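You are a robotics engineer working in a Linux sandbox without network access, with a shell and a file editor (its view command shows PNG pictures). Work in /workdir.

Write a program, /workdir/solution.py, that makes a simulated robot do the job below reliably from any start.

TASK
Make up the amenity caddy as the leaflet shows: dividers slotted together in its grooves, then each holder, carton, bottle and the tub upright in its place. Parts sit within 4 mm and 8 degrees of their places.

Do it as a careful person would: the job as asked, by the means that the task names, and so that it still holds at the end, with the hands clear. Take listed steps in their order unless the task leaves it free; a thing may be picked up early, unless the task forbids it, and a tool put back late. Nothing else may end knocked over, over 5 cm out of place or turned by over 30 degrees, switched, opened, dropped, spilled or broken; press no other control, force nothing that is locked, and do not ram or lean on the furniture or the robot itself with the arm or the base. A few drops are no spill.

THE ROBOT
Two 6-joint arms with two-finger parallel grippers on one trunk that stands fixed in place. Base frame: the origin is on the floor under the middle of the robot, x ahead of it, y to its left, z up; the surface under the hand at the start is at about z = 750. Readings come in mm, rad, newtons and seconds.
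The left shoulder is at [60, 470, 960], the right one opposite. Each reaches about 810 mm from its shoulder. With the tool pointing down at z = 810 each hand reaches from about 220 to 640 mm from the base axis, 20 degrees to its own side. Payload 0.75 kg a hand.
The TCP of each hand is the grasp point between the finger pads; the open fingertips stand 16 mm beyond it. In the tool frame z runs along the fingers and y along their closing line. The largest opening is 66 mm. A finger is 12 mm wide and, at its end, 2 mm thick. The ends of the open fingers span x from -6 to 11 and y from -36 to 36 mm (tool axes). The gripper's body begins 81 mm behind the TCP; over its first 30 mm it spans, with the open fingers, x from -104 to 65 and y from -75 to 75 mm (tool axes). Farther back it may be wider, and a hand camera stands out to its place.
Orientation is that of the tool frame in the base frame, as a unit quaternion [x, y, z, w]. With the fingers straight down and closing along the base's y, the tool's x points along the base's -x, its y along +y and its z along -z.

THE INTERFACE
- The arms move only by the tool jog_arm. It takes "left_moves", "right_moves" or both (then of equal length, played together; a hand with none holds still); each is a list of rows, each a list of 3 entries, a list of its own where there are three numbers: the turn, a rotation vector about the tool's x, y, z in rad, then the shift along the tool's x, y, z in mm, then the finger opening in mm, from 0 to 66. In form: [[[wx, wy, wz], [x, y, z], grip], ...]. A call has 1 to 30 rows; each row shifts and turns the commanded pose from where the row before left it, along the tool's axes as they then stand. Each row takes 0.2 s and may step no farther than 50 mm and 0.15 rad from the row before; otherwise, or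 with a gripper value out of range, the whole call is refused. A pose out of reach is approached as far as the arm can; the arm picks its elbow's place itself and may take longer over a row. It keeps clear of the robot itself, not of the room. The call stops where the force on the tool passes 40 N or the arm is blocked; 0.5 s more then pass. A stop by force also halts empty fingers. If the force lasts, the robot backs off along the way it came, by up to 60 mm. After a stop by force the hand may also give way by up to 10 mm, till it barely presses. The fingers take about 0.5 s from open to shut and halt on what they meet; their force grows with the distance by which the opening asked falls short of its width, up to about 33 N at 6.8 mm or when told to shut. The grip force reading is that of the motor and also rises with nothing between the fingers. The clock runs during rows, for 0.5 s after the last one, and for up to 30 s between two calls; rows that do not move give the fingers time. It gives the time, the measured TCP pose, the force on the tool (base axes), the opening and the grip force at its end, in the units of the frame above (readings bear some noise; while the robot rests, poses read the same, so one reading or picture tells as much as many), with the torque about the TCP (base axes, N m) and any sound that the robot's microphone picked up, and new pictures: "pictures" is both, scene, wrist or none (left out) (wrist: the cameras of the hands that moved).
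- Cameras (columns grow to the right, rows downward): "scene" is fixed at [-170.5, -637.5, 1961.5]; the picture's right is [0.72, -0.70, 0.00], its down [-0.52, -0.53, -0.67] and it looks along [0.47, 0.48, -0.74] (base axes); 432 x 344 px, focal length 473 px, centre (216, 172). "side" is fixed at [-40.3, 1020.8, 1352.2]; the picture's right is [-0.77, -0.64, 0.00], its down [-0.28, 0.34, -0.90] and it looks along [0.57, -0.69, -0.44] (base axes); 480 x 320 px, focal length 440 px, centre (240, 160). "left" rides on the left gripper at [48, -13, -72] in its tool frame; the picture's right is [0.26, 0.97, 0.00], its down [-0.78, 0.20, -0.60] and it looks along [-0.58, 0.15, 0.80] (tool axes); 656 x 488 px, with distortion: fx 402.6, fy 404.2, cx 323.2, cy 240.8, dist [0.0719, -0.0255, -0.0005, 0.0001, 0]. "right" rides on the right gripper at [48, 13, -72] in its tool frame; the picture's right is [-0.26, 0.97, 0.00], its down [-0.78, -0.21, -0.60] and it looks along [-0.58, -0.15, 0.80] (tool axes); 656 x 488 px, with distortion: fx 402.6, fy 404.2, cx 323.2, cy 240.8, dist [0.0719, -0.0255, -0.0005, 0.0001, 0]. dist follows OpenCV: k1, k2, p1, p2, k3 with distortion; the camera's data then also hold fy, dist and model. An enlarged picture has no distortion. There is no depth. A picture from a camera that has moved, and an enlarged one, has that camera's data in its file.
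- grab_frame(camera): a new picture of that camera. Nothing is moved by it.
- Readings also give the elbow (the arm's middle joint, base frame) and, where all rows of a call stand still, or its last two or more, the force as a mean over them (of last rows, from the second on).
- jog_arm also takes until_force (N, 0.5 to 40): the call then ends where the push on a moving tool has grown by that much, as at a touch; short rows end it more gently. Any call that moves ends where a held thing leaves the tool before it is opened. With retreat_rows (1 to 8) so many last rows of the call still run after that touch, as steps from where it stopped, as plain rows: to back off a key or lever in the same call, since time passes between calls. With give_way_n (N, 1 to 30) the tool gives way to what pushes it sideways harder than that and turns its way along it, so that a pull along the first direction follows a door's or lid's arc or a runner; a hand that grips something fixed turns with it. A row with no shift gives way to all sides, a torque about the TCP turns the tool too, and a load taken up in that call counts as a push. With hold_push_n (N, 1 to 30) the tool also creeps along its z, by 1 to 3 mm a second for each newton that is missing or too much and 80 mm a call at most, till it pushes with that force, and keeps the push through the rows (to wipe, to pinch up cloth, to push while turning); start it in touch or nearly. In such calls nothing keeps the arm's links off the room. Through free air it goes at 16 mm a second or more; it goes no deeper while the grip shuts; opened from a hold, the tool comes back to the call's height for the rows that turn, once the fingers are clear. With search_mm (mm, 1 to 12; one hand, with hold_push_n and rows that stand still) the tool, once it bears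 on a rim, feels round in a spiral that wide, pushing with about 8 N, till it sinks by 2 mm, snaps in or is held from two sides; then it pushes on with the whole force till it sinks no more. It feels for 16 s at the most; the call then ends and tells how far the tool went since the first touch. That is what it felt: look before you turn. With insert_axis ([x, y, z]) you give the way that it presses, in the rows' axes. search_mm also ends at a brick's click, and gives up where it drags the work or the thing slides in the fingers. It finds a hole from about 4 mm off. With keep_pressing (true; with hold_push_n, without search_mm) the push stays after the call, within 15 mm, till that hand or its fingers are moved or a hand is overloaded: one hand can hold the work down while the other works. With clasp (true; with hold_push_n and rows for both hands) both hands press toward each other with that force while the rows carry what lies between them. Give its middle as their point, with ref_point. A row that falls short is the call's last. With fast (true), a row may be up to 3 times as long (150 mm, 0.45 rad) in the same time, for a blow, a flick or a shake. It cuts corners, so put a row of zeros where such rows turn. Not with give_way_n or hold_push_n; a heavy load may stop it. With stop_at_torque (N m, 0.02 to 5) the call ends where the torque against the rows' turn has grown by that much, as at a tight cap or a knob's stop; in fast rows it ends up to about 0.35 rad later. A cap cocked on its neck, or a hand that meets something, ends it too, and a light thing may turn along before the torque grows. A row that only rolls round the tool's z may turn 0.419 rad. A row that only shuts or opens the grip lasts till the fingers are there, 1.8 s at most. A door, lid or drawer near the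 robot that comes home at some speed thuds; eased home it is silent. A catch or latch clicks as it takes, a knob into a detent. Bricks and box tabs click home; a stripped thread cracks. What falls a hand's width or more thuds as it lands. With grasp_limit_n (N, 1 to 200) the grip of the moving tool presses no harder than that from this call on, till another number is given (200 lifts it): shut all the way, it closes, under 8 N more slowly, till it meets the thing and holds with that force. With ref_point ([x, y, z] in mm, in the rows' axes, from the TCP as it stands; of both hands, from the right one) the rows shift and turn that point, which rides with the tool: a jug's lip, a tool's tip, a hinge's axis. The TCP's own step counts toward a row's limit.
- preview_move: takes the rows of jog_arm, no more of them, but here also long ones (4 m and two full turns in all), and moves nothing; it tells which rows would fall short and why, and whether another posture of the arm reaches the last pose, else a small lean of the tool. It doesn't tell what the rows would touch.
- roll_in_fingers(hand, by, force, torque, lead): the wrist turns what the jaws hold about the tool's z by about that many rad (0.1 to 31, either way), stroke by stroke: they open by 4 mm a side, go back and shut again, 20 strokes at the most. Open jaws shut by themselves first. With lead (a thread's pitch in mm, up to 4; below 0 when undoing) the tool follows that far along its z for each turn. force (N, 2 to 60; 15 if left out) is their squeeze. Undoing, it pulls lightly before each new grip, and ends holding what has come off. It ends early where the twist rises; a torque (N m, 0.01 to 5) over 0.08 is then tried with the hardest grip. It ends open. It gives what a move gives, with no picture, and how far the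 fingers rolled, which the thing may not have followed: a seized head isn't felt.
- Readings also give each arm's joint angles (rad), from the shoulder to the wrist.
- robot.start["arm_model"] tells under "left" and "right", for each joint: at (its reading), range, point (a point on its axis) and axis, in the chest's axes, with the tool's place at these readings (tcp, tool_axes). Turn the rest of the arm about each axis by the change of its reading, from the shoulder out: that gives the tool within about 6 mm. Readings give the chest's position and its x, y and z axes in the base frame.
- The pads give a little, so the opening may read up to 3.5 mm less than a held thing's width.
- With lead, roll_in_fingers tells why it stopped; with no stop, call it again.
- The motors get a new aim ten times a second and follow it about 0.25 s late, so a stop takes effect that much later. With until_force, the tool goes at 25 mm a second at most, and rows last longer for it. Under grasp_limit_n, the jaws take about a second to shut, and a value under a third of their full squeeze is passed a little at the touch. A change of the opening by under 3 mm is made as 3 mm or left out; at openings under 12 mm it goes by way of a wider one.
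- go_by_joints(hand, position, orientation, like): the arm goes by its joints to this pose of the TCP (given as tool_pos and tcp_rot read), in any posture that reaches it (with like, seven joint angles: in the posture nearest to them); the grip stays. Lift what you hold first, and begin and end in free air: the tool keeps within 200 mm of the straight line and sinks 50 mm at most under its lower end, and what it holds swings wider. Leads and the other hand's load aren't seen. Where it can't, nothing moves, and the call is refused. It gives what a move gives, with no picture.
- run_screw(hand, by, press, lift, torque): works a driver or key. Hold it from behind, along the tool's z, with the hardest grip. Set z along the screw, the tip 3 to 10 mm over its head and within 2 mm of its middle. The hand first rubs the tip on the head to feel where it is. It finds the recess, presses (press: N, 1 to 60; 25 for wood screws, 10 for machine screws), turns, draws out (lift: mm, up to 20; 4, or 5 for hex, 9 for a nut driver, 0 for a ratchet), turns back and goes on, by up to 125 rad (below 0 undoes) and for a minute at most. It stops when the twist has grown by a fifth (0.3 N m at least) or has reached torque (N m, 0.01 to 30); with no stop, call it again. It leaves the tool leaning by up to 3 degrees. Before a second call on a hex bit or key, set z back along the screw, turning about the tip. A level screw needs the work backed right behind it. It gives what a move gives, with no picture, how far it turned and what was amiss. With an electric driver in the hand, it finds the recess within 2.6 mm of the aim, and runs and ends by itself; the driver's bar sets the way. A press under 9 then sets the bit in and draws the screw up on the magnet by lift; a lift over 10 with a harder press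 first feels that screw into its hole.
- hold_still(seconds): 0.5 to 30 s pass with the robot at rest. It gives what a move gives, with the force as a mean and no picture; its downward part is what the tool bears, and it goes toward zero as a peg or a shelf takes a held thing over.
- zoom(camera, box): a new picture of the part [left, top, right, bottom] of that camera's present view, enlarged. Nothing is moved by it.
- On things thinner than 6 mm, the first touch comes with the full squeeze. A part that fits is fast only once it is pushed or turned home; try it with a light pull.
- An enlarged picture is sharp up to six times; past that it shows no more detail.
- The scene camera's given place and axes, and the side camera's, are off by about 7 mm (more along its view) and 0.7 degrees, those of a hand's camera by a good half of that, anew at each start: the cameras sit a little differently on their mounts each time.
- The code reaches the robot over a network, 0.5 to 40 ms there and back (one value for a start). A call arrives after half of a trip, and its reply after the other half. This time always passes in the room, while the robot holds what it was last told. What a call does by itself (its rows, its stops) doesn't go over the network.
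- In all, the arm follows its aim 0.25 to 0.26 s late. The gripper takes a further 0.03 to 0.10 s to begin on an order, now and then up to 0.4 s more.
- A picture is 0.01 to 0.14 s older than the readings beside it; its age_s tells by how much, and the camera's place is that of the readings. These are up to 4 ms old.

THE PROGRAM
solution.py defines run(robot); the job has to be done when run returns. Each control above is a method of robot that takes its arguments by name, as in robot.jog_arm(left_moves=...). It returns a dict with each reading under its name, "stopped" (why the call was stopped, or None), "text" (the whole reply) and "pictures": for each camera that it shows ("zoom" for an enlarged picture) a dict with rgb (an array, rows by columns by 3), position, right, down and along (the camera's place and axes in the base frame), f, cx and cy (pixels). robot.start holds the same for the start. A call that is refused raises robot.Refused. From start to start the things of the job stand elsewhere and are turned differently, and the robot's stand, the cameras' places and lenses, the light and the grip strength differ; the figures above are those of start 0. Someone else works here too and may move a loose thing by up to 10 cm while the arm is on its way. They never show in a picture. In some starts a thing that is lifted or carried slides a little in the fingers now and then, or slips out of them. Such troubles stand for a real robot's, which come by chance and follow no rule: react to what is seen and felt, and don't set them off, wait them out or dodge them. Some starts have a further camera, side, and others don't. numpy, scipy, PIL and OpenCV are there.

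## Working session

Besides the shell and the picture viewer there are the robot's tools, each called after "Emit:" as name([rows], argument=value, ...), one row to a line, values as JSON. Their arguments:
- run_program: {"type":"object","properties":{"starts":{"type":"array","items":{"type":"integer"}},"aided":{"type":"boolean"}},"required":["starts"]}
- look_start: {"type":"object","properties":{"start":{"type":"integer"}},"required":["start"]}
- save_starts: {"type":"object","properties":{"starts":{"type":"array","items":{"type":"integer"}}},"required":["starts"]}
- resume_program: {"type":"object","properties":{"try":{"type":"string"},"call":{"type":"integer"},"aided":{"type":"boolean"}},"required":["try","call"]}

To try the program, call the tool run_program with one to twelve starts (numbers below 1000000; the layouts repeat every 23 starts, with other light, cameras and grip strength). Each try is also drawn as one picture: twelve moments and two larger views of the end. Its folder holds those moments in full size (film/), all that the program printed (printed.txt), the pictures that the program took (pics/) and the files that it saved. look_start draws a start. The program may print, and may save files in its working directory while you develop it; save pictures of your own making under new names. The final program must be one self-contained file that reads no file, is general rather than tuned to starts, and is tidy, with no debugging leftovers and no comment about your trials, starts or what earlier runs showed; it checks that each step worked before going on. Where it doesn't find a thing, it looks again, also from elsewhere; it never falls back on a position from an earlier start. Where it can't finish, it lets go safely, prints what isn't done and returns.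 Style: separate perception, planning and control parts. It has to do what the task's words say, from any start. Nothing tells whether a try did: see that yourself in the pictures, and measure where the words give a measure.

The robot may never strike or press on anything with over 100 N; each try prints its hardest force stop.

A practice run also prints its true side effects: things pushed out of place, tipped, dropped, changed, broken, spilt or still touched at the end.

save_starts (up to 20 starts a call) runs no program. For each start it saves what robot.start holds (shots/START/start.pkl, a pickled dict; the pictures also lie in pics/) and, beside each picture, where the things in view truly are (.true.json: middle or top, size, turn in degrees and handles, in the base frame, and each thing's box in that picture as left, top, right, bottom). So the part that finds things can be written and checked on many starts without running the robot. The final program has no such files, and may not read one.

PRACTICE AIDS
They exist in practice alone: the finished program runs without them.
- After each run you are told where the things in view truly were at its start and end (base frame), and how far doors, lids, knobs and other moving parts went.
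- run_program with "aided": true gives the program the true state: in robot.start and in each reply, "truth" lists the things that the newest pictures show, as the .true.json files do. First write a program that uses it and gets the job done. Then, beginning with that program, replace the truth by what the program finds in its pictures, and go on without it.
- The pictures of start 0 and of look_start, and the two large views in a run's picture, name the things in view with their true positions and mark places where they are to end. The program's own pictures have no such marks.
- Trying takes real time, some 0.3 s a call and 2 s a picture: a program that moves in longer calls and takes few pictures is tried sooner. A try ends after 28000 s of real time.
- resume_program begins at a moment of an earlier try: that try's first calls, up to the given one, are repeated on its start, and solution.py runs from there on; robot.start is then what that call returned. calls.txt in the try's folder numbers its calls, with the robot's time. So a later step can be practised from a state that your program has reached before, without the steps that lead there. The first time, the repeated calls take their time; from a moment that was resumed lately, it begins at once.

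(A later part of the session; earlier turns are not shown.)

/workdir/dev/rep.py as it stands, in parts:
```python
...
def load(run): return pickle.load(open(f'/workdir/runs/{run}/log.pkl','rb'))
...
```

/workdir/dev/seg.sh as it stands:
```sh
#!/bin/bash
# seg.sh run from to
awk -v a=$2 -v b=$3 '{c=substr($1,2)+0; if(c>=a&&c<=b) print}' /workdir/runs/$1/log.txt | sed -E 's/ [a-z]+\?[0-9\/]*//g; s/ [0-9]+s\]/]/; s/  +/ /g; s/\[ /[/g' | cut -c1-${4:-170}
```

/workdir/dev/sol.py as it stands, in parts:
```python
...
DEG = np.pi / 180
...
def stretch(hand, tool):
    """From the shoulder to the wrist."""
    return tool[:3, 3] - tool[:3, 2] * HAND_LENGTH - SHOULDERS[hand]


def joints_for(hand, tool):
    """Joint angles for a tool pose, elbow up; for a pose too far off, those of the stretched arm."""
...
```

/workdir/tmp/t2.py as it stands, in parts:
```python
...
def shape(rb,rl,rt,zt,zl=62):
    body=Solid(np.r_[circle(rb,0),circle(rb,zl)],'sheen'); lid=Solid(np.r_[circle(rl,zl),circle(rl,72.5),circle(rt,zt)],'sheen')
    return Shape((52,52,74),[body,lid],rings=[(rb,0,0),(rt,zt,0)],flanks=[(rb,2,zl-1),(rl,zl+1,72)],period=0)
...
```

```bash
cd /workdir && dev/seg.sh 022_start118 232 262 200 | grep -v TEXT; python3 dev/rep.py 022_start118 235 237 239 241 254 260
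```

```text
[232] grip r 66 -> 66.0 0.1
[232] ## lose shampoo
[232] ## fetch shampoo
[232] ## find ['shampoo'] [351.6 -441.9]
[232] ## inspect [351.6 -441.9] 500 ['shampoo']
[233] mv l [330. 330. 980.] miss [-0.1 -0.4 6.2] [-1.4 -0.8 0.3] F [2.8 -2. 1.1] 
[234] mv r [131. -388.2 1126.1] miss [-2.2 -5.3 2.7] [1.6 -2.2 -0.4] F [-1.8 -1.6 -2.2] 
[235] look r totr+99/163~22 tub+84/72~3 deki+99/84 shca+92/35
[235] search shamp True [329.2 -457. 765.2] 124 t91 [0. 0. -41.3 -41.3]
[235] ## inspect [329.2 -457. ] 450 ['shampoo']
[236] mv r [134.9 -495.7 1085.2] miss [-2.7 0.1 0.6] [-0.5 -1.4 -0.6] F [2.4 -0.4 1.2] 
[237] look r totr!1/170 tub!31/54 deki!17/93 shca!4/44 soap!0/44 shamp!0/55
[237] ## lose toiletries tray
[237] ## lose tub
[237] ## lose dental kit
[237] ## lose shower cap
[237] ## lose soap
[237] ## lose shampoo
[237] search tub False
[237] search deki True [488.3 -315.1 755. ] 90 t0 
[237] search shca True [488.4 -194.8 755. ] 88 t0 
[237] search soap False
[237] search shamp True [380.6 -435.4 775. ] -72 t86 [0. 0. -36.7 -36.7]
[237] search totr False
[237] ## inspect [380.6 -435.4] 450 ['shampoo']
[238] mv r [215.8 -325.4 1085.2] miss [-0.3 -1.8 2.5] [0.2 -1.3 -0.1] F [0.7 -0.7 -2. ] 
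[239] look r deki!2/36 shca!0/41 shamp!0/61 shge+85/50~12
[239] ## lose dental kit
[239] ## lose shower cap
[239] ## lose shampoo
[239] search tub False
[239] search deki True [410.6 -352.6 755. ] 91 t0 
[239] search shca True [410.2 -242.9 755. ] 90 t0 
[239] search soap False
[239] search shamp True [326.2 -455.8 768.8] -147 t90 [0. 0. -44. -44.]
[239] search totr True [479.4 -297.7 749.9] 90 t0 
[239] ## inspect [326.1 -455.8] 450 ['shampoo']
[240] mv r [166.4 -573.1 1085.2] miss [-2.1 -1. -1.1] [-0. -0.8 -0.5] F [1.9 -2.4 -0.1] 
[241] look r deki+82/69~5 shca+82/95~50 shamp+94/46~18 shge+88/63~9
[241] search tub True [481.3 -352.9 755. ] 0 t0 
[241] search soap False
[241] ## find ['soap'] [473.3 -229.3]
[241] ## inspect [473.3 -229.3] 500 ['soap']
[242] mv r [252.8 -175.7 1126.1] miss [0.4 -1.8 3.8] [0.2 -1.2 -0.1] F [-2.2 -1.7 -3.9] 
[243] look r totr+94/207~12 tub+88/70 deki+96/74 shca+95/71~2 condi+87/65 lotio+90/65
[243] search soap True [472.5 -229.8 755. ] 42 t0 
[243] ## inspect [472.5 -229.8] 450 ['soap']
[244] mv r [278.2 -268.6 1085.2] miss [-1.1 -1.7 7.6] [0.6 -1.7 -0.6] F [1.6 2.7 3. ] 
[245] look r totr+97/184~10 lodi+66/28~3 tub+83/64 deki+93/89 shca+99/96 soap+86/55 condi+75/58 lotio+88/64
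[245] ## study shampoo
[245] ## inspect [330.4 -455.4] 300 ['right']
[246] mv r [303.4 -563.8 962.6] miss [-0.2 -0.2 3.1] [-0.2 -0.8 -0.2] F [-1.1 1.9 -2.3] 
[247] look r totr+83/109~31 fiho+80/76~9 deki+95/66~8 shca+91/59 soap+95/40 shamp+89/56~7
[247] ## inspect [332.6 -454.6] 300 ['right']
[249] mv r [266.9 -364.2 962.6] miss [2.3 -0.7 2.9] [0.3 -1.1 -0.3] F [3.6 0.9 -2.2] 
[250] look r totr+100/57~5 deki+100/59~3 shamp+91/62~4
[250] ## inspect [330.4 -456.2] 300 ['right']
[251] mv r [250.7 -456.5 978.7] miss [0.6 -0.3 4.7] [-0. -2.3 -0.1] F [-3.1 1.6 -0.7] 
[252] look r totr+85/143 tub+84/71 deki+94/69~19 shamp+85/58 condi!17/16 shge+91/65 lotio+81/64
[252] ## lose conditioner
[252] search condi False
[252] ## find ['conditioner'] [552. -209.5]
[252] ## inspect [552. -209.5] 500 ['conditioner']
[253] mv r [331.5 -155.8 1126.1] miss [0.2 -2.7 6.2] [0.3 -1.3 -0.2] F [0.1 -0.2 0.6] 
[254] look r totr+88/165~10 tub+86/81 deki+96/89 shca+99/74 soap+95/59 lotio+90/63
[254] search condi True [551.5 -209. 755. ] -0 t0 
[254] ## inspect [551.5 -209. ] 450 ['conditioner']
[255] mv r [357.2 -247.7 1085.2] miss [0.7 -1. 5.5] [0.3 -1.4 -0.5] F [4.1 3.3 1.9] 
[256] look r totr+94/91~7 tub+81/74 soap+93/60 condi+75/58 shge+91/54 lotio+86/62
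[256] ## take_hold shampoo
[257] mv r [386.9 -544.2 845.1] miss [0.5 0.5 -0.1] [-0.1 -0.2 -0.3] F [-2.1 0.4 3.5] 
[258] look r shampW88/57~20 totr!39/71 fiho!22/63 tub!14/14 deki!4/22
[259] mv r [383.2 -511.6 818.1] miss [1.1 0.1 1.7] [-0.2 -0.6 0. ] F [3. -1.9 3. ] 
[260] look r shamp+91/66~3 totr!34/23 fiho+63/60~25
[261] mv r [376.1 -516.3 815.9] miss [0.9 0.4 -0.4] [-0. -0.4 -0. ] F [-8.7 4.5 2.1] 
[262] mv r [368.3 -519.6 778.9] miss [7.2 2.1 19.9] [1.9 -2.7 1.3] F [-12. 5.5 36.8] C
[262] #FAILED take_hold
```

View /workdir/tmp/a.jpg

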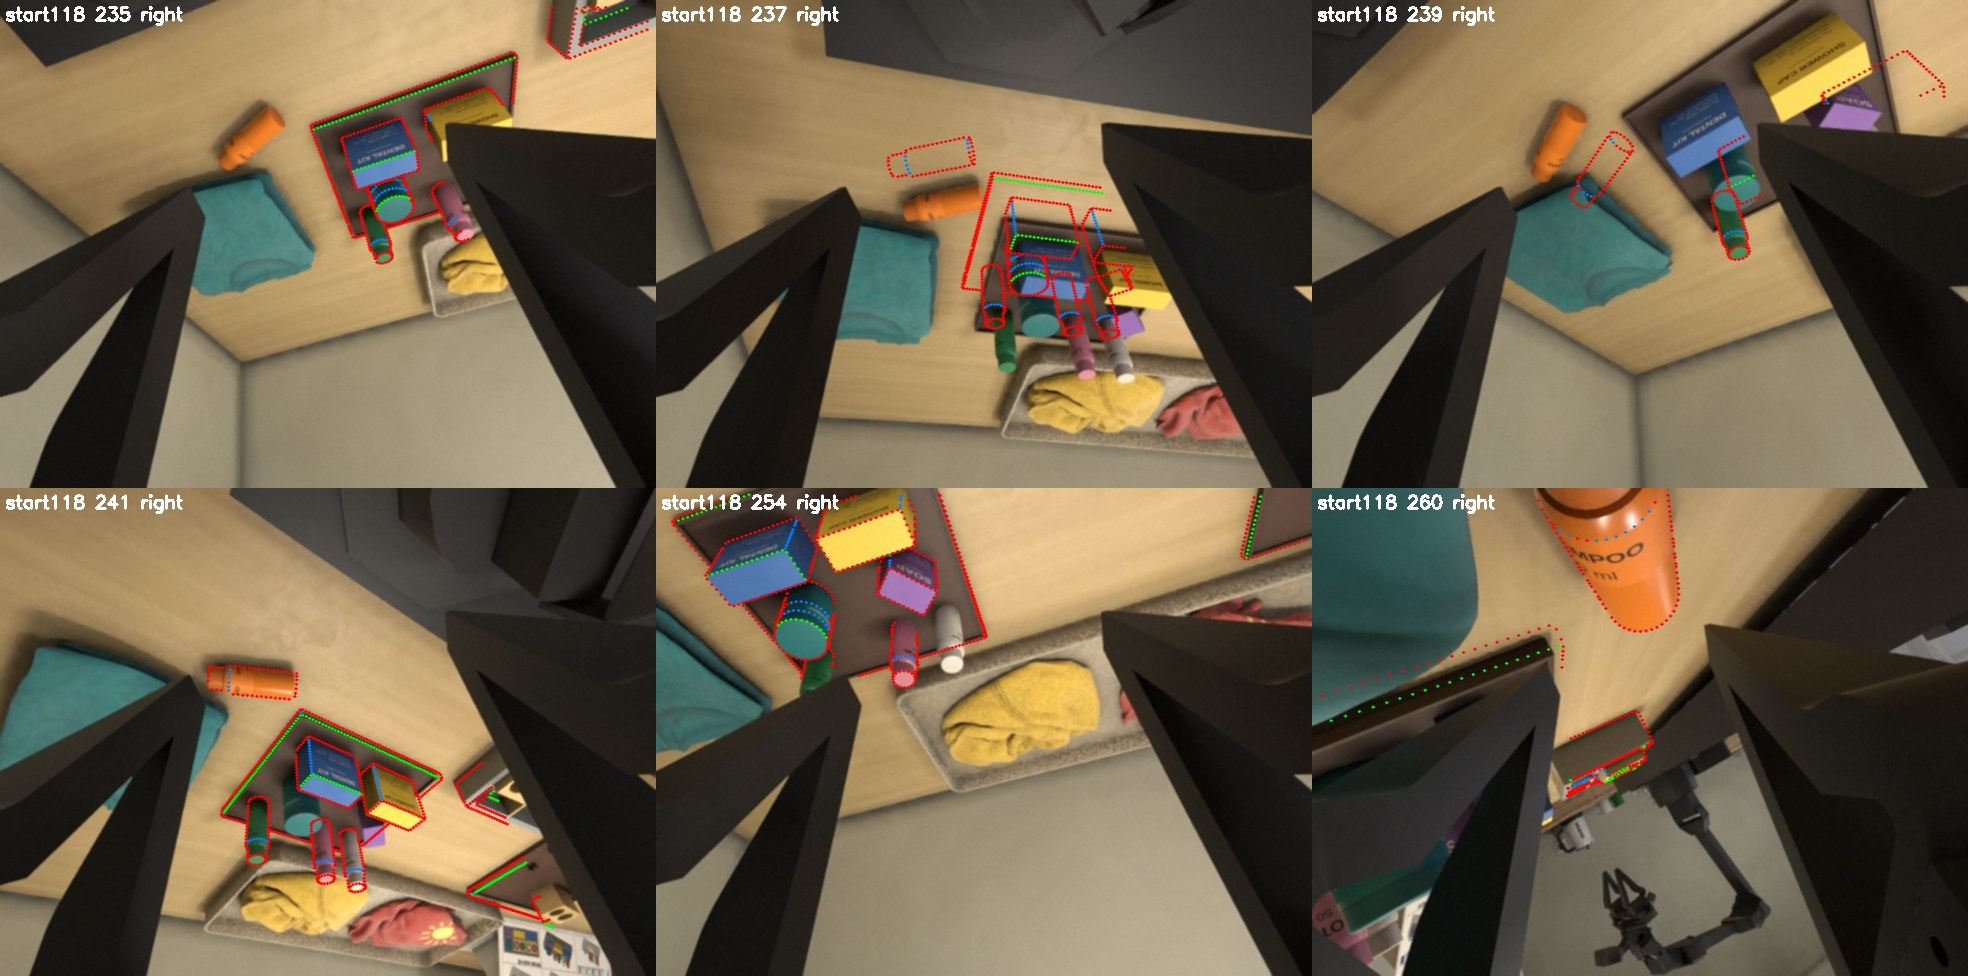

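```bash
cd /workdir && cat > tmp/s1.py <<'EOF'
import sys; sys.path.insert(0,'/workdir/dev')
from rep import *
R=[]
for d in sorted(glob.glob('/workdir/runs/01[78]_start*')+glob.glob('/workdir/runs/02[0-2]_start*')):
    run=os.path.basename(d); txt={int(l[1:].split()[0]):l for l in open(d+'/log.txt') if '] look ' in l}
    LL=[l for l in load(run) if l[0]=='look']; last=LL[-1][4]
    for l in LL:
        h=l[2]; b=l[4]; w=stretch(h,b['readings'][h]); j=joints_for(h,b['readings'][h])
        e=b['errors'][h,'bias']+b['errors'][h,'sway']-last['errors'][h,'bias']
        t=txt.get(l[1],''); R.append((np.hypot(*w[:2]),j[1],np.linalg.norm(e[:3])/DEG,t.count('!'),t.count('+'),run,l[1]))
A=np.array([r[:5] for r in R])
for lo,hi in zip([0,50,75,100,125,150,200,250,300,400],[50,75,100,125,150,200,250,300,400,700]):
    m=(A[:,0]>=lo)&(A[:,0]<hi)
    if m.any(): print(lo,hi,m.sum(),np.percentile(A[m,2],[50,90,100]).round(1),'denied',(A[m,3]>A[m,4]).mean().round(2))
for r in sorted(R)[:40]: print(np.round(r[:5],2),r[5:])
EOF
python3 tmp/s1.py
```

```text
0 50 1 [0.1 0.1 0.1] denied 0.0
50 75 4 [2.9 4.1 4.5] denied 0.25
75 100 8 [2.1 3.4 3.6] denied 0.0
100 125 9 [0.9 2.2 2.5] denied 0.0
125 150 13 [1.1 1.7 1.7] denied 0.08
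150 200 49 [1.1 3.6 4.4] denied 0.04
200 250 314 [0.9 1.7 3.4] denied 0.0
250 300 442 [1.1 2.4 6. ] denied 0.0
300 400 1304 [1.1 2.2 4.5] denied 0.0
400 700 3816 [0.8 1.6 3.7] denied 0.0
[30.52 -1.04  0.07  0.    0.  ] ('017_start111', 276)
[63.12 -0.98  3.32  6.    0.  ] ('022_start118', 237)
[64.81 -0.92  4.47  0.    4.  ] ('022_start118', 235)
[70.8  -1.    2.11  0.    6.  ] ('022_start118', 382)
[73.63 -0.91  2.41  0.    5.  ] ('022_start116', 314)
[75.22 -0.98  2.24  0.    6.  ] ('022_start118', 326)
[79.83 -0.96  3.58  0.    9.  ] ('022_start118', 346)
[81.24 -0.96  2.48  0.    6.  ] ('022_start118', 266)
[83.24 -0.87  1.31  0.    3.  ] ('021_start113', 150)
[89.56 -0.93  3.37  0.    6.  ] ('022_start118', 287)
[90.87 -0.79  0.08  0.    0.  ] ('022_start119', 266)
[95.76 -0.88  1.87  0.    5.  ] ('021_start112', 227)
[99.   -0.82  0.43  0.    4.  ] ('021_start112', 225)
[100.25  -0.76   0.95   0.     3.  ] ('017_start111', 259)
[107.52  -0.79   0.77   0.     3.  ] ('020_start112', 142)
[108.44  -0.79   0.42   0.     0.  ] ('022_start119', 254)
[110.71  -0.75   0.18   0.     0.  ] ('017_start111', 280)
[112.27  -0.78   0.96   0.     5.  ] ('022_start116', 241)
[113.3   -0.77   0.23   0.     0.  ] ('017_start111', 257)
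[115.59  -0.81   2.53   0.     3.  ] ('022_start118', 186)
[116.93  -0.77   1.39   0.     5.  ] ('022_start116', 312)
[121.32  -0.75   2.13   1.     3.  ] ('022_start119', 250)
[127.84  -0.73   0.56   0.     2.  ] ('022_start117', 192)
[130.33  -0.77   1.67   1.     6.  ] ('022_start118', 273)
[130.65  -0.76   1.7    1.     6.  ] ('022_start118', 333)
[133.75  -0.75   1.44   0.     4.  ] ('020_start112', 144)
[135.31  -0.7    0.57   0.     5.  ] ('021_start112', 65)
[136.6   -0.75   1.61   1.     5.  ] ('022_start116', 320)
[139.98  -0.73   0.59   0.     4.  ] ('021_start112', 303)
[141.38  -0.72   1.19   0.     3.  ] ('022_start117', 194)
[144.48  -0.73   0.98   1.     4.  ] ('021_start113', 193)
[144.57  -0.71   1.11   0.     5.  ] ('021_start115', 108)
[145.25  -0.71   0.25   1.     0.  ] ('022_start119', 268)
[146.09  -0.7    0.66   0.     7.  ] ('022_start116', 197)
[149.45  -0.66   1.62   0.     4.  ] ('021_start113', 148)
[151.88  -0.69   2.36   0.     6.  ] ('022_start116', 243)
[153.65  -0.68   0.71   0.     5.  ] ('020_start110', 120)
[156.21  -0.64   1.68   0.     3.  ] ('022_start119', 238)
[161.47  -0.62   2.64   0.     4.  ] ('022_start119', 262)
[164.55  -0.62   1.12   0.     5.  ] ('021_start112', 234)
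```

```bash
cd /workdir && dev/seg.sh 022_start119 232 300 170 | grep -v TEXT | grep -v "search .* False"; python3 dev/rep.py 022_start118 170 178 022_start119 236 238 240 244
```

```text
[232] mv l [463.8 276.2 840.2] miss [0.6 -1.3 -1.2] [-0.5 -0.4 0.4] F [-3.8 3.8 1.2] 
[232] DROP first holder [456.1 316.9 808.4]
[233] grip l 66 -> 65.5 0.2
[233] ## lose first holder
[233] ## fetch first holder
[233] ## find ['first holder'] [456.3 316.1]
[233] ## inspect [456.3 316.1] 500 ['first holder']
[234] mv r [330. -330. 980.] miss [-1.9 2. 1.8] [1.1 -0.3 -0.2] F [1.5 -0.4 0.2] 
[235] mv l [235.8 262.5 1126.1] miss [-2.9 3.9 4.3] [-0.1 -0.9 0.1] F [1.3 -0.8 -0.4] 
[236] look l fitr+77/264~3 seho+87/41~7
[236] ## inspect [456.3 316.1] 500 ['first holder']
[237] mv l [233.8 360.7 1126.1] miss [-3.7 4.1 5.6] [-0.7 -1.1 0.1] F [-0.1 -1. 1.1] 
[238] look l fitr+88/236~17 fishdi+81/32~10 seho+98/80
[238] search fiho True [443. 588.8 755.6] -0 t64 [0.9 0.9 0. 0. ]
[238] ## inspect [443. 588.8] 450 ['first holder']
[239] mv l [278.2 478.8 1085.2] miss [-3.5 3.1 1.9] [-0.2 -0.4 0. ] F [1.6 -1.2 0.3] 
[240] look l fitr+88/113~24 fiho!28/69 seho+96/134
[240] ## lose first holder
[240] ## inspect [443.3 589.1] 500 ['first holder']
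[241] mv l [260.4 723.6 1126.1] miss [-5.9 1.6 -4.5] [-1.1 -0.1 0.2] F [0.4 -0.8 -1.9] 
[242] look l fitr!12/214 seho!15/108
[242] ## lose fittings tray
[242] ## lose second holder
[242] search fiho True [497.2 561.3 755. ] 164 t0 
[242] ## inspect [497.2 561.3] 450 ['first holder']
[243] mv l [304.7 514.3 1085.2] miss [-5.2 3.3 3.1] [-0.1 -1. 0. ] F [-1.9 -0.4 -1.1] 
[244] look l fiho!37/110
[244] ## lose first holder
[244] search fiho True [535.1 546.1 755. ] 163 t0 
[244] search seho True [396.3 313.7 795.2] -165 t114 [0. 0. 0. 0.]
[244] ## inspect [534.9 547.8] 450 ['first holder']
[245] mv l [340.6 586.6 1085.2] miss [-6.1 1. -0. ] [-0.5 -0.2 0.2] F [-2.2 -0.8 -2.8] 
[246] look l fiho+89/106~13 seho!36/66
[246] ## lose second holder
[246] ## find ['second holder'] [396.7 313.3]
[246] ## inspect [396.7 313.3] 500 ['second holder']
[247] mv l [176.2 259.7 1126.1] miss [-2. 1.8 1.1] [0. -1. 0.] F [0.6 -1. -1.5] 
[248] look l 
[248] ## inspect [396.7 313.3] 500 ['second holder']
[249] mv l [174.2 357.9 1126.1] miss [-3. 3.6 4.7] [-0.9 -1.6 0.3] F [0.8 -0.7 1.3] 
[250] look l caddy+79/150~32 lodi+96/25 fishdi+95/23~10 fiho!9/42
[250] ## lose first holder
[250] ## inspect [396.7 313.3] 500 ['second holder']
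[251] mv l [207.8 187.5 1126.1] miss [-3. 3.4 3.3] [-0.2 -0.9 -0.1] F [-0.7 3.5 -4.6] 
[252] look l 
[252] ## inspect [396.7 313.3] 500 ['second holder']
[253] mv l [213.8 447.7 1126.1] miss [-6.2 2.3 3.8] [-0.1 -1.7 0.3] F [-2.3 -0.1 -0.7] 
[254] look l
[254] search fiho True [541.9 550.3 755. ] -15 t0 
[254] ## inspect [300. 320.] 500 ['second holder']
[255] mv l [79.5 266.4 1126.1] miss [-2.5 1.1 1.2] [-0.1 -1.2 -0.1] F [-0.7 -3.7 2.9] 
[256] look l caddy+86/118~29 lodi+95/41 fishdi+98/37
[256] ## inspect [500. 320.] 500 ['second holder']
[257] mv l [277.5 364.6 1126.1] miss [-3.2 3.3 1.1] [-0.1 -0.3 0.2] F [1.3 -0.1 0.2] 
[258] look l fiho+94/131~9
[258] search seho True [487. 599.1 781.5] -178 t62 [0. 0. -3.7 -3.7]
[258] ## inspect [487. 599.1] 450 ['second holder']
[259] mv l [322.2 489.2 1085.2] miss [-4.3 1. 1.7] [-0.2 -0.3 -0. ] F [-1.5 -0.1 -3.1] 
[260] look l fiho+91/109~9 seho!27/72
[260] ## lose second holder
[260] ## inspect [300. 160.] 500 ['second holder']
[261] mv l [117.2 294.4 1126.1] miss [-2.1 3.2 0.6] [-0.1 -1.1 0.3] F [-0.8 -0.7 -3.2] 
[262] look l caddy+72/361~30 lodi+95/84 fishdi+95/51 seshdi+93/48~3
[262] ## inspect [500. 160.] 500 ['second holder']
[263] mv l [279.5 106.4 1126.1] miss [-2.2 3. 5.1] [0.2 -0.9 0. ] F [-1.2 1.2 -1.5] 
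[264] look l totr+91/57 fiho!13/71 tub+81/65~7 soap+96/71 shamp+92/26~2 lotio+83/17
[264] ## lose first holder
[264] ## inspect [300. 480.] 500 ['second holder']
[265] mv l [145.2 539.9 1159.1] miss [-6. 2.8 -0.8] [-0.5 -0.5 0.1] F [-0.3 1.7 0.1] 
[266] look l 
[266] search fiho True [484.2 564.6 755. ] 165 t0 
[266] search seho True [421.2 577.3 804.1] 6 t77 [0. 0. -145.6 -145.6]
[266] ## inspect [421.2 577.3] 450 ['second holder']
[267] mv l [256.4 467.3 1085.2] miss [-2.8 2.5 2.1] [-0.1 -0.4 0. ] F [2.5 -2.1 1. ] 
[268] look l seho!12/64
[268] ## lose second holder
[268] ## inspect [500. 480.] 500 ['second holder']
[269] mv l [317.2 614.4 1126.1] miss [-4.4 3.2 -2.6] [-0.7 0.1 0.2] F [0.3 -0.6 -1.8] 
[270] look l
[270] ## inspect [300. 0.] 500 ['second holder']
[271] mv l [-28.4 32.4 1029.8] miss [0.6 0. -0.6] [0.4 -1.3 0.1] F [-2. -3.5 1. ] 
[272] look l lodi+82/87~9 fishdi!2/43 seshdi!6/37 deki!10/46 shca!35/66
[272] ## lose dental kit
[272] ## lose shower cap
[272] search shca True [412. -119.9 755. ] 93 t0 
[272] ## inspect [500. 0.] 500 ['second holder']
[273] mv l [226.1 68.6 1082.5] miss [-1.9 1.3 4.9] [-0.3 -0.9 0.1] F [-0.4 0.9 -0.8] 
[274] look l totr+94/160 tub+84/34~16 shca!39/68 soap+81/75 shamp+93/52 condi+91/55 lotio+95/53
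[274] ## lose shower cap
[274] search shca True [408.2 -94.6 755. ] 90 t0 
[274] ## inspect [300. -160.] 500 ['second holder']
[275] mv l [330. 330. 980.] miss [-2.3 1.3 2.7] [-0. -0.3 -0.2] F [-1.4 0. -3.5] 
[276] mv r [85. -87.3 1126.1] miss [-3.8 -2.1 -0.5] [-0.1 -0.4 0.3] F [0.3 -5.4 -4.6] 
[277] look r caddy+84/330~13 lodi+88/92 fishdi+92/35~2 seshdi+76/50 tub+72/76 shca+100/86 soap+89/55
[277] search deki True [410.1 -205.3 755. ] 90 t0 
[277] ## inspect [500. -160.] 500 ['second holder']
[278] mv r [317.2 -294.4 1126.1] miss [-2.4 -1.6 0.9] [0.6 0.2 0.1] F [-0.5 0. -2.6] 
[279] look r caddy+83/179 totr+84/201 lodi+94/60 fishdi+81/35~2 seshdi+87/58 tub+81/77~21 deki+95/67 shca+94/87 soap+86/75 shamp+92/61 condi+76/64 shge+96/45 lotio+92/59
[279] ## inspect [300. -320.] 500 ['second holder']
[280] mv r [79.5 -266.4 1126.1] miss [-3. -1. 0.4] [0.3 -0.4 0.1] F [-0.9 5.5 5.6] 
[281] look r caddy+72/103~4 lodi+93/43 seshdi+84/38~14 tub+90/26~7 deki+100/74
[281] ## inspect [500. -320.] 500 ['second holder']
[282] STOPPED stopped in row 7 (right hand): the arm was blocked; the commanded pose is now the measured one
[283] mv r [277.5 -364.6 1126.1] miss [-142.3 62.9 3.4] [-2.3 1.2 -16.3] F [2.8 0.6 1. ] 
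[284] STOPPED stopped in row 5 (right hand): the arm was blocked; the commanded pose is now the measured one
[285] mv r [277.5 -364.6 1126.1] miss [-121. 52.7 2.1] [-2.3 2.5 -12.3] F [3. -1.9 -1.3] 
[286] look r caddy+81/132 totr+89/164~18 seshdi+89/25~3 tub+89/71~3 deki+95/91~3 shca+91/15~3 shamp+93/66~3 shge+96/58~3 lotio+90/49~3
[286] ## inspect [300. -480.] 500 ['second holder']
[287] STOPPED stopped in row 5 (right hand): the arm was blocked (upper arm on something outside); the commanded pose is now the measured one
[288] mv r [111.1 -354.2 1126.1] miss [39.9 37. -9.3] [-1. 4.7 25. ] F [1.6 1.6 2.4] 
[289] STOPPED stopped in row 5 (right hand): the arm was blocked (upper arm on something outside); the commanded pose is now the measured one
[290] mv r [111.1 -354.2 1126.1] miss [37.1 29.7 -12.5] [-2.3 5.6 17.6] F [1.2 2.1 1.1] 
[291] look r totr+91/106 shge+92/40~2
[291] ## inspect [500. -480.] 500 ['second holder']
[292] STOPPED stopped in row 19 (right hand): the force on the tool passed its limit at 40 N (the readings are from after the stop); the commanded pose is now the measure
[293] mv r [317.2 -614.4 1126.1] miss [-7. 30.3 1.3] [2.2 1.1 1.5] F [2.8 0.2 5. ] 
[294] STOPPED stopped in row 4 (right hand): the force on the tool passed its limit at 41 N (the readings are from after the stop); the commanded pose is now the measured
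[295] mv r [317.2 -614.4 1126.1] miss [-4.6 29.2 3.1] [2.3 -0.1 3.7] F [1.7 1.9 2.7] 
[296] look r
[296] ## let_go
[297] mv r [330. -330. 980.] miss [-0.6 0.6 -2.3] [-0.3 0.7 -0.3] F [4.3 1.3 1.1] 
```

View /workdir/tmp/a.jpg

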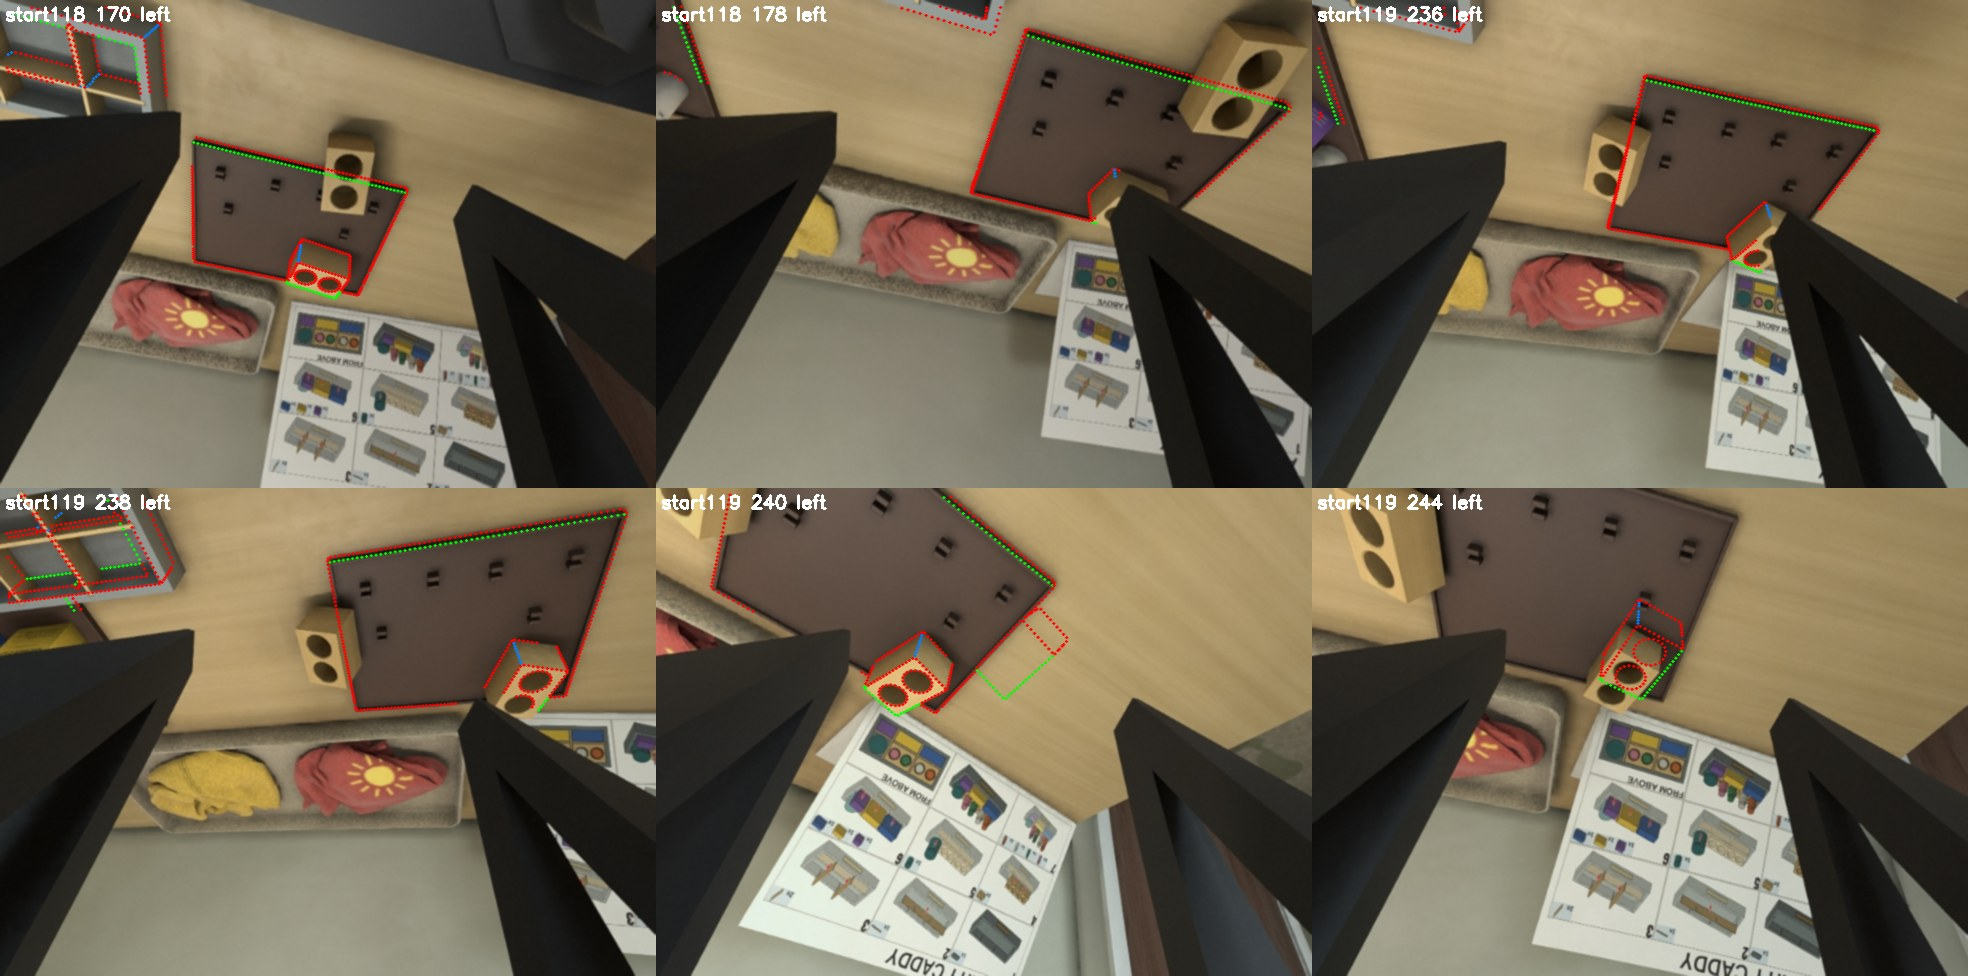

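```bash
cd /workdir && ls runs/022_start119 runs/022_start119/film; python3 - <<'EOF'
import sys; sys.path.insert(0,'/workdir/dev')
from rep import *
for l in load('022_start119'):
    if l[0]=='call' and 279<l[1]<297 and l[2]=='jog_arm': print(l[1],l[4]['right_tool_pos'],l[4]['right_elbow'],np.round(l[4]['right_joint angles'],2).tolist(),l[4]['stopped'] and l[4]['stopped'][:70])
ims=[cv2.resize(cv2.imread(f),None,fx=2,fy=2) for f in sorted(glob.glob('runs/022_start119/pics/000_s*.png'))]
h=max(i.shape[0] for i in ims); cv2.imwrite('tmp/a.jpg',np.hstack([cv2.copyMakeBorder(i,0,h-i.shape[0],0,0,0) for i in ims]))
EOF
```

```text
runs/022_start119:
calls.txt
film
film.png
log.pkl
log.txt
pics
printed.txt
solution.py

runs/022_start119/film:
00_0s.png
01_29s.png
02_57s.png
03_81s.png
04_104s.png
05_131s.png
06_183s.png
07_230s.png
08_286s.png
09_358s.png
10_463s.png
11_555s.png
280 [80.2, -260.0, 1124.7] [70.9, -551.2, 1255.1] [1.7, -0.47, 0.0, 1.82, -0.25, 1.81, 1.64] None
282 [135.8, -289.8, 1126.8] [34.8, -579.0, 1244.8] [1.35, -0.57, 0.0, 1.88, -0.17, 1.76, 1.14] stopped in row 7 (right hand): the arm was blocked; the commanded pose
284 [156.8, -299.9, 1125.3] [16.0, -578.2, 1243.0] [1.18, -0.59, 0.0, 1.89, -0.13, 1.73, 0.92] stopped in row 5 (right hand): the arm was blocked; the commanded pose
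287 [153.2, -307.5, 1119.8] [17.9, -578.0, 1243.1] [1.2, -0.59, 0.0, 1.91, -0.14, 1.76, 1.07] stopped in row 5 (right hand): the arm was blocked (upper arm on somet
289 [149.9, -316.0, 1117.0] [17.9, -579.0, 1243.0] [1.2, -0.59, 0.0, 1.92, -0.14, 1.8, 1.21] stopped in row 5 (right hand): the arm was blocked (upper arm on somet
292 [312.7, -573.8, 1130.1] [37.0, -454.9, 1265.1] [-0.56, -0.29, 0.0, 1.66, 0.24, 1.75, -1.42] stopped in row 19 (right hand): the force on the tool passed its limit
294 [314.9, -575.1, 1131.6] [38.0, -456.0, 1265.0] [-0.57, -0.28, 0.0, 1.65, 0.25, 1.75, -1.47] stopped in row 4 (right hand): the force on the tool passed its limit 
```

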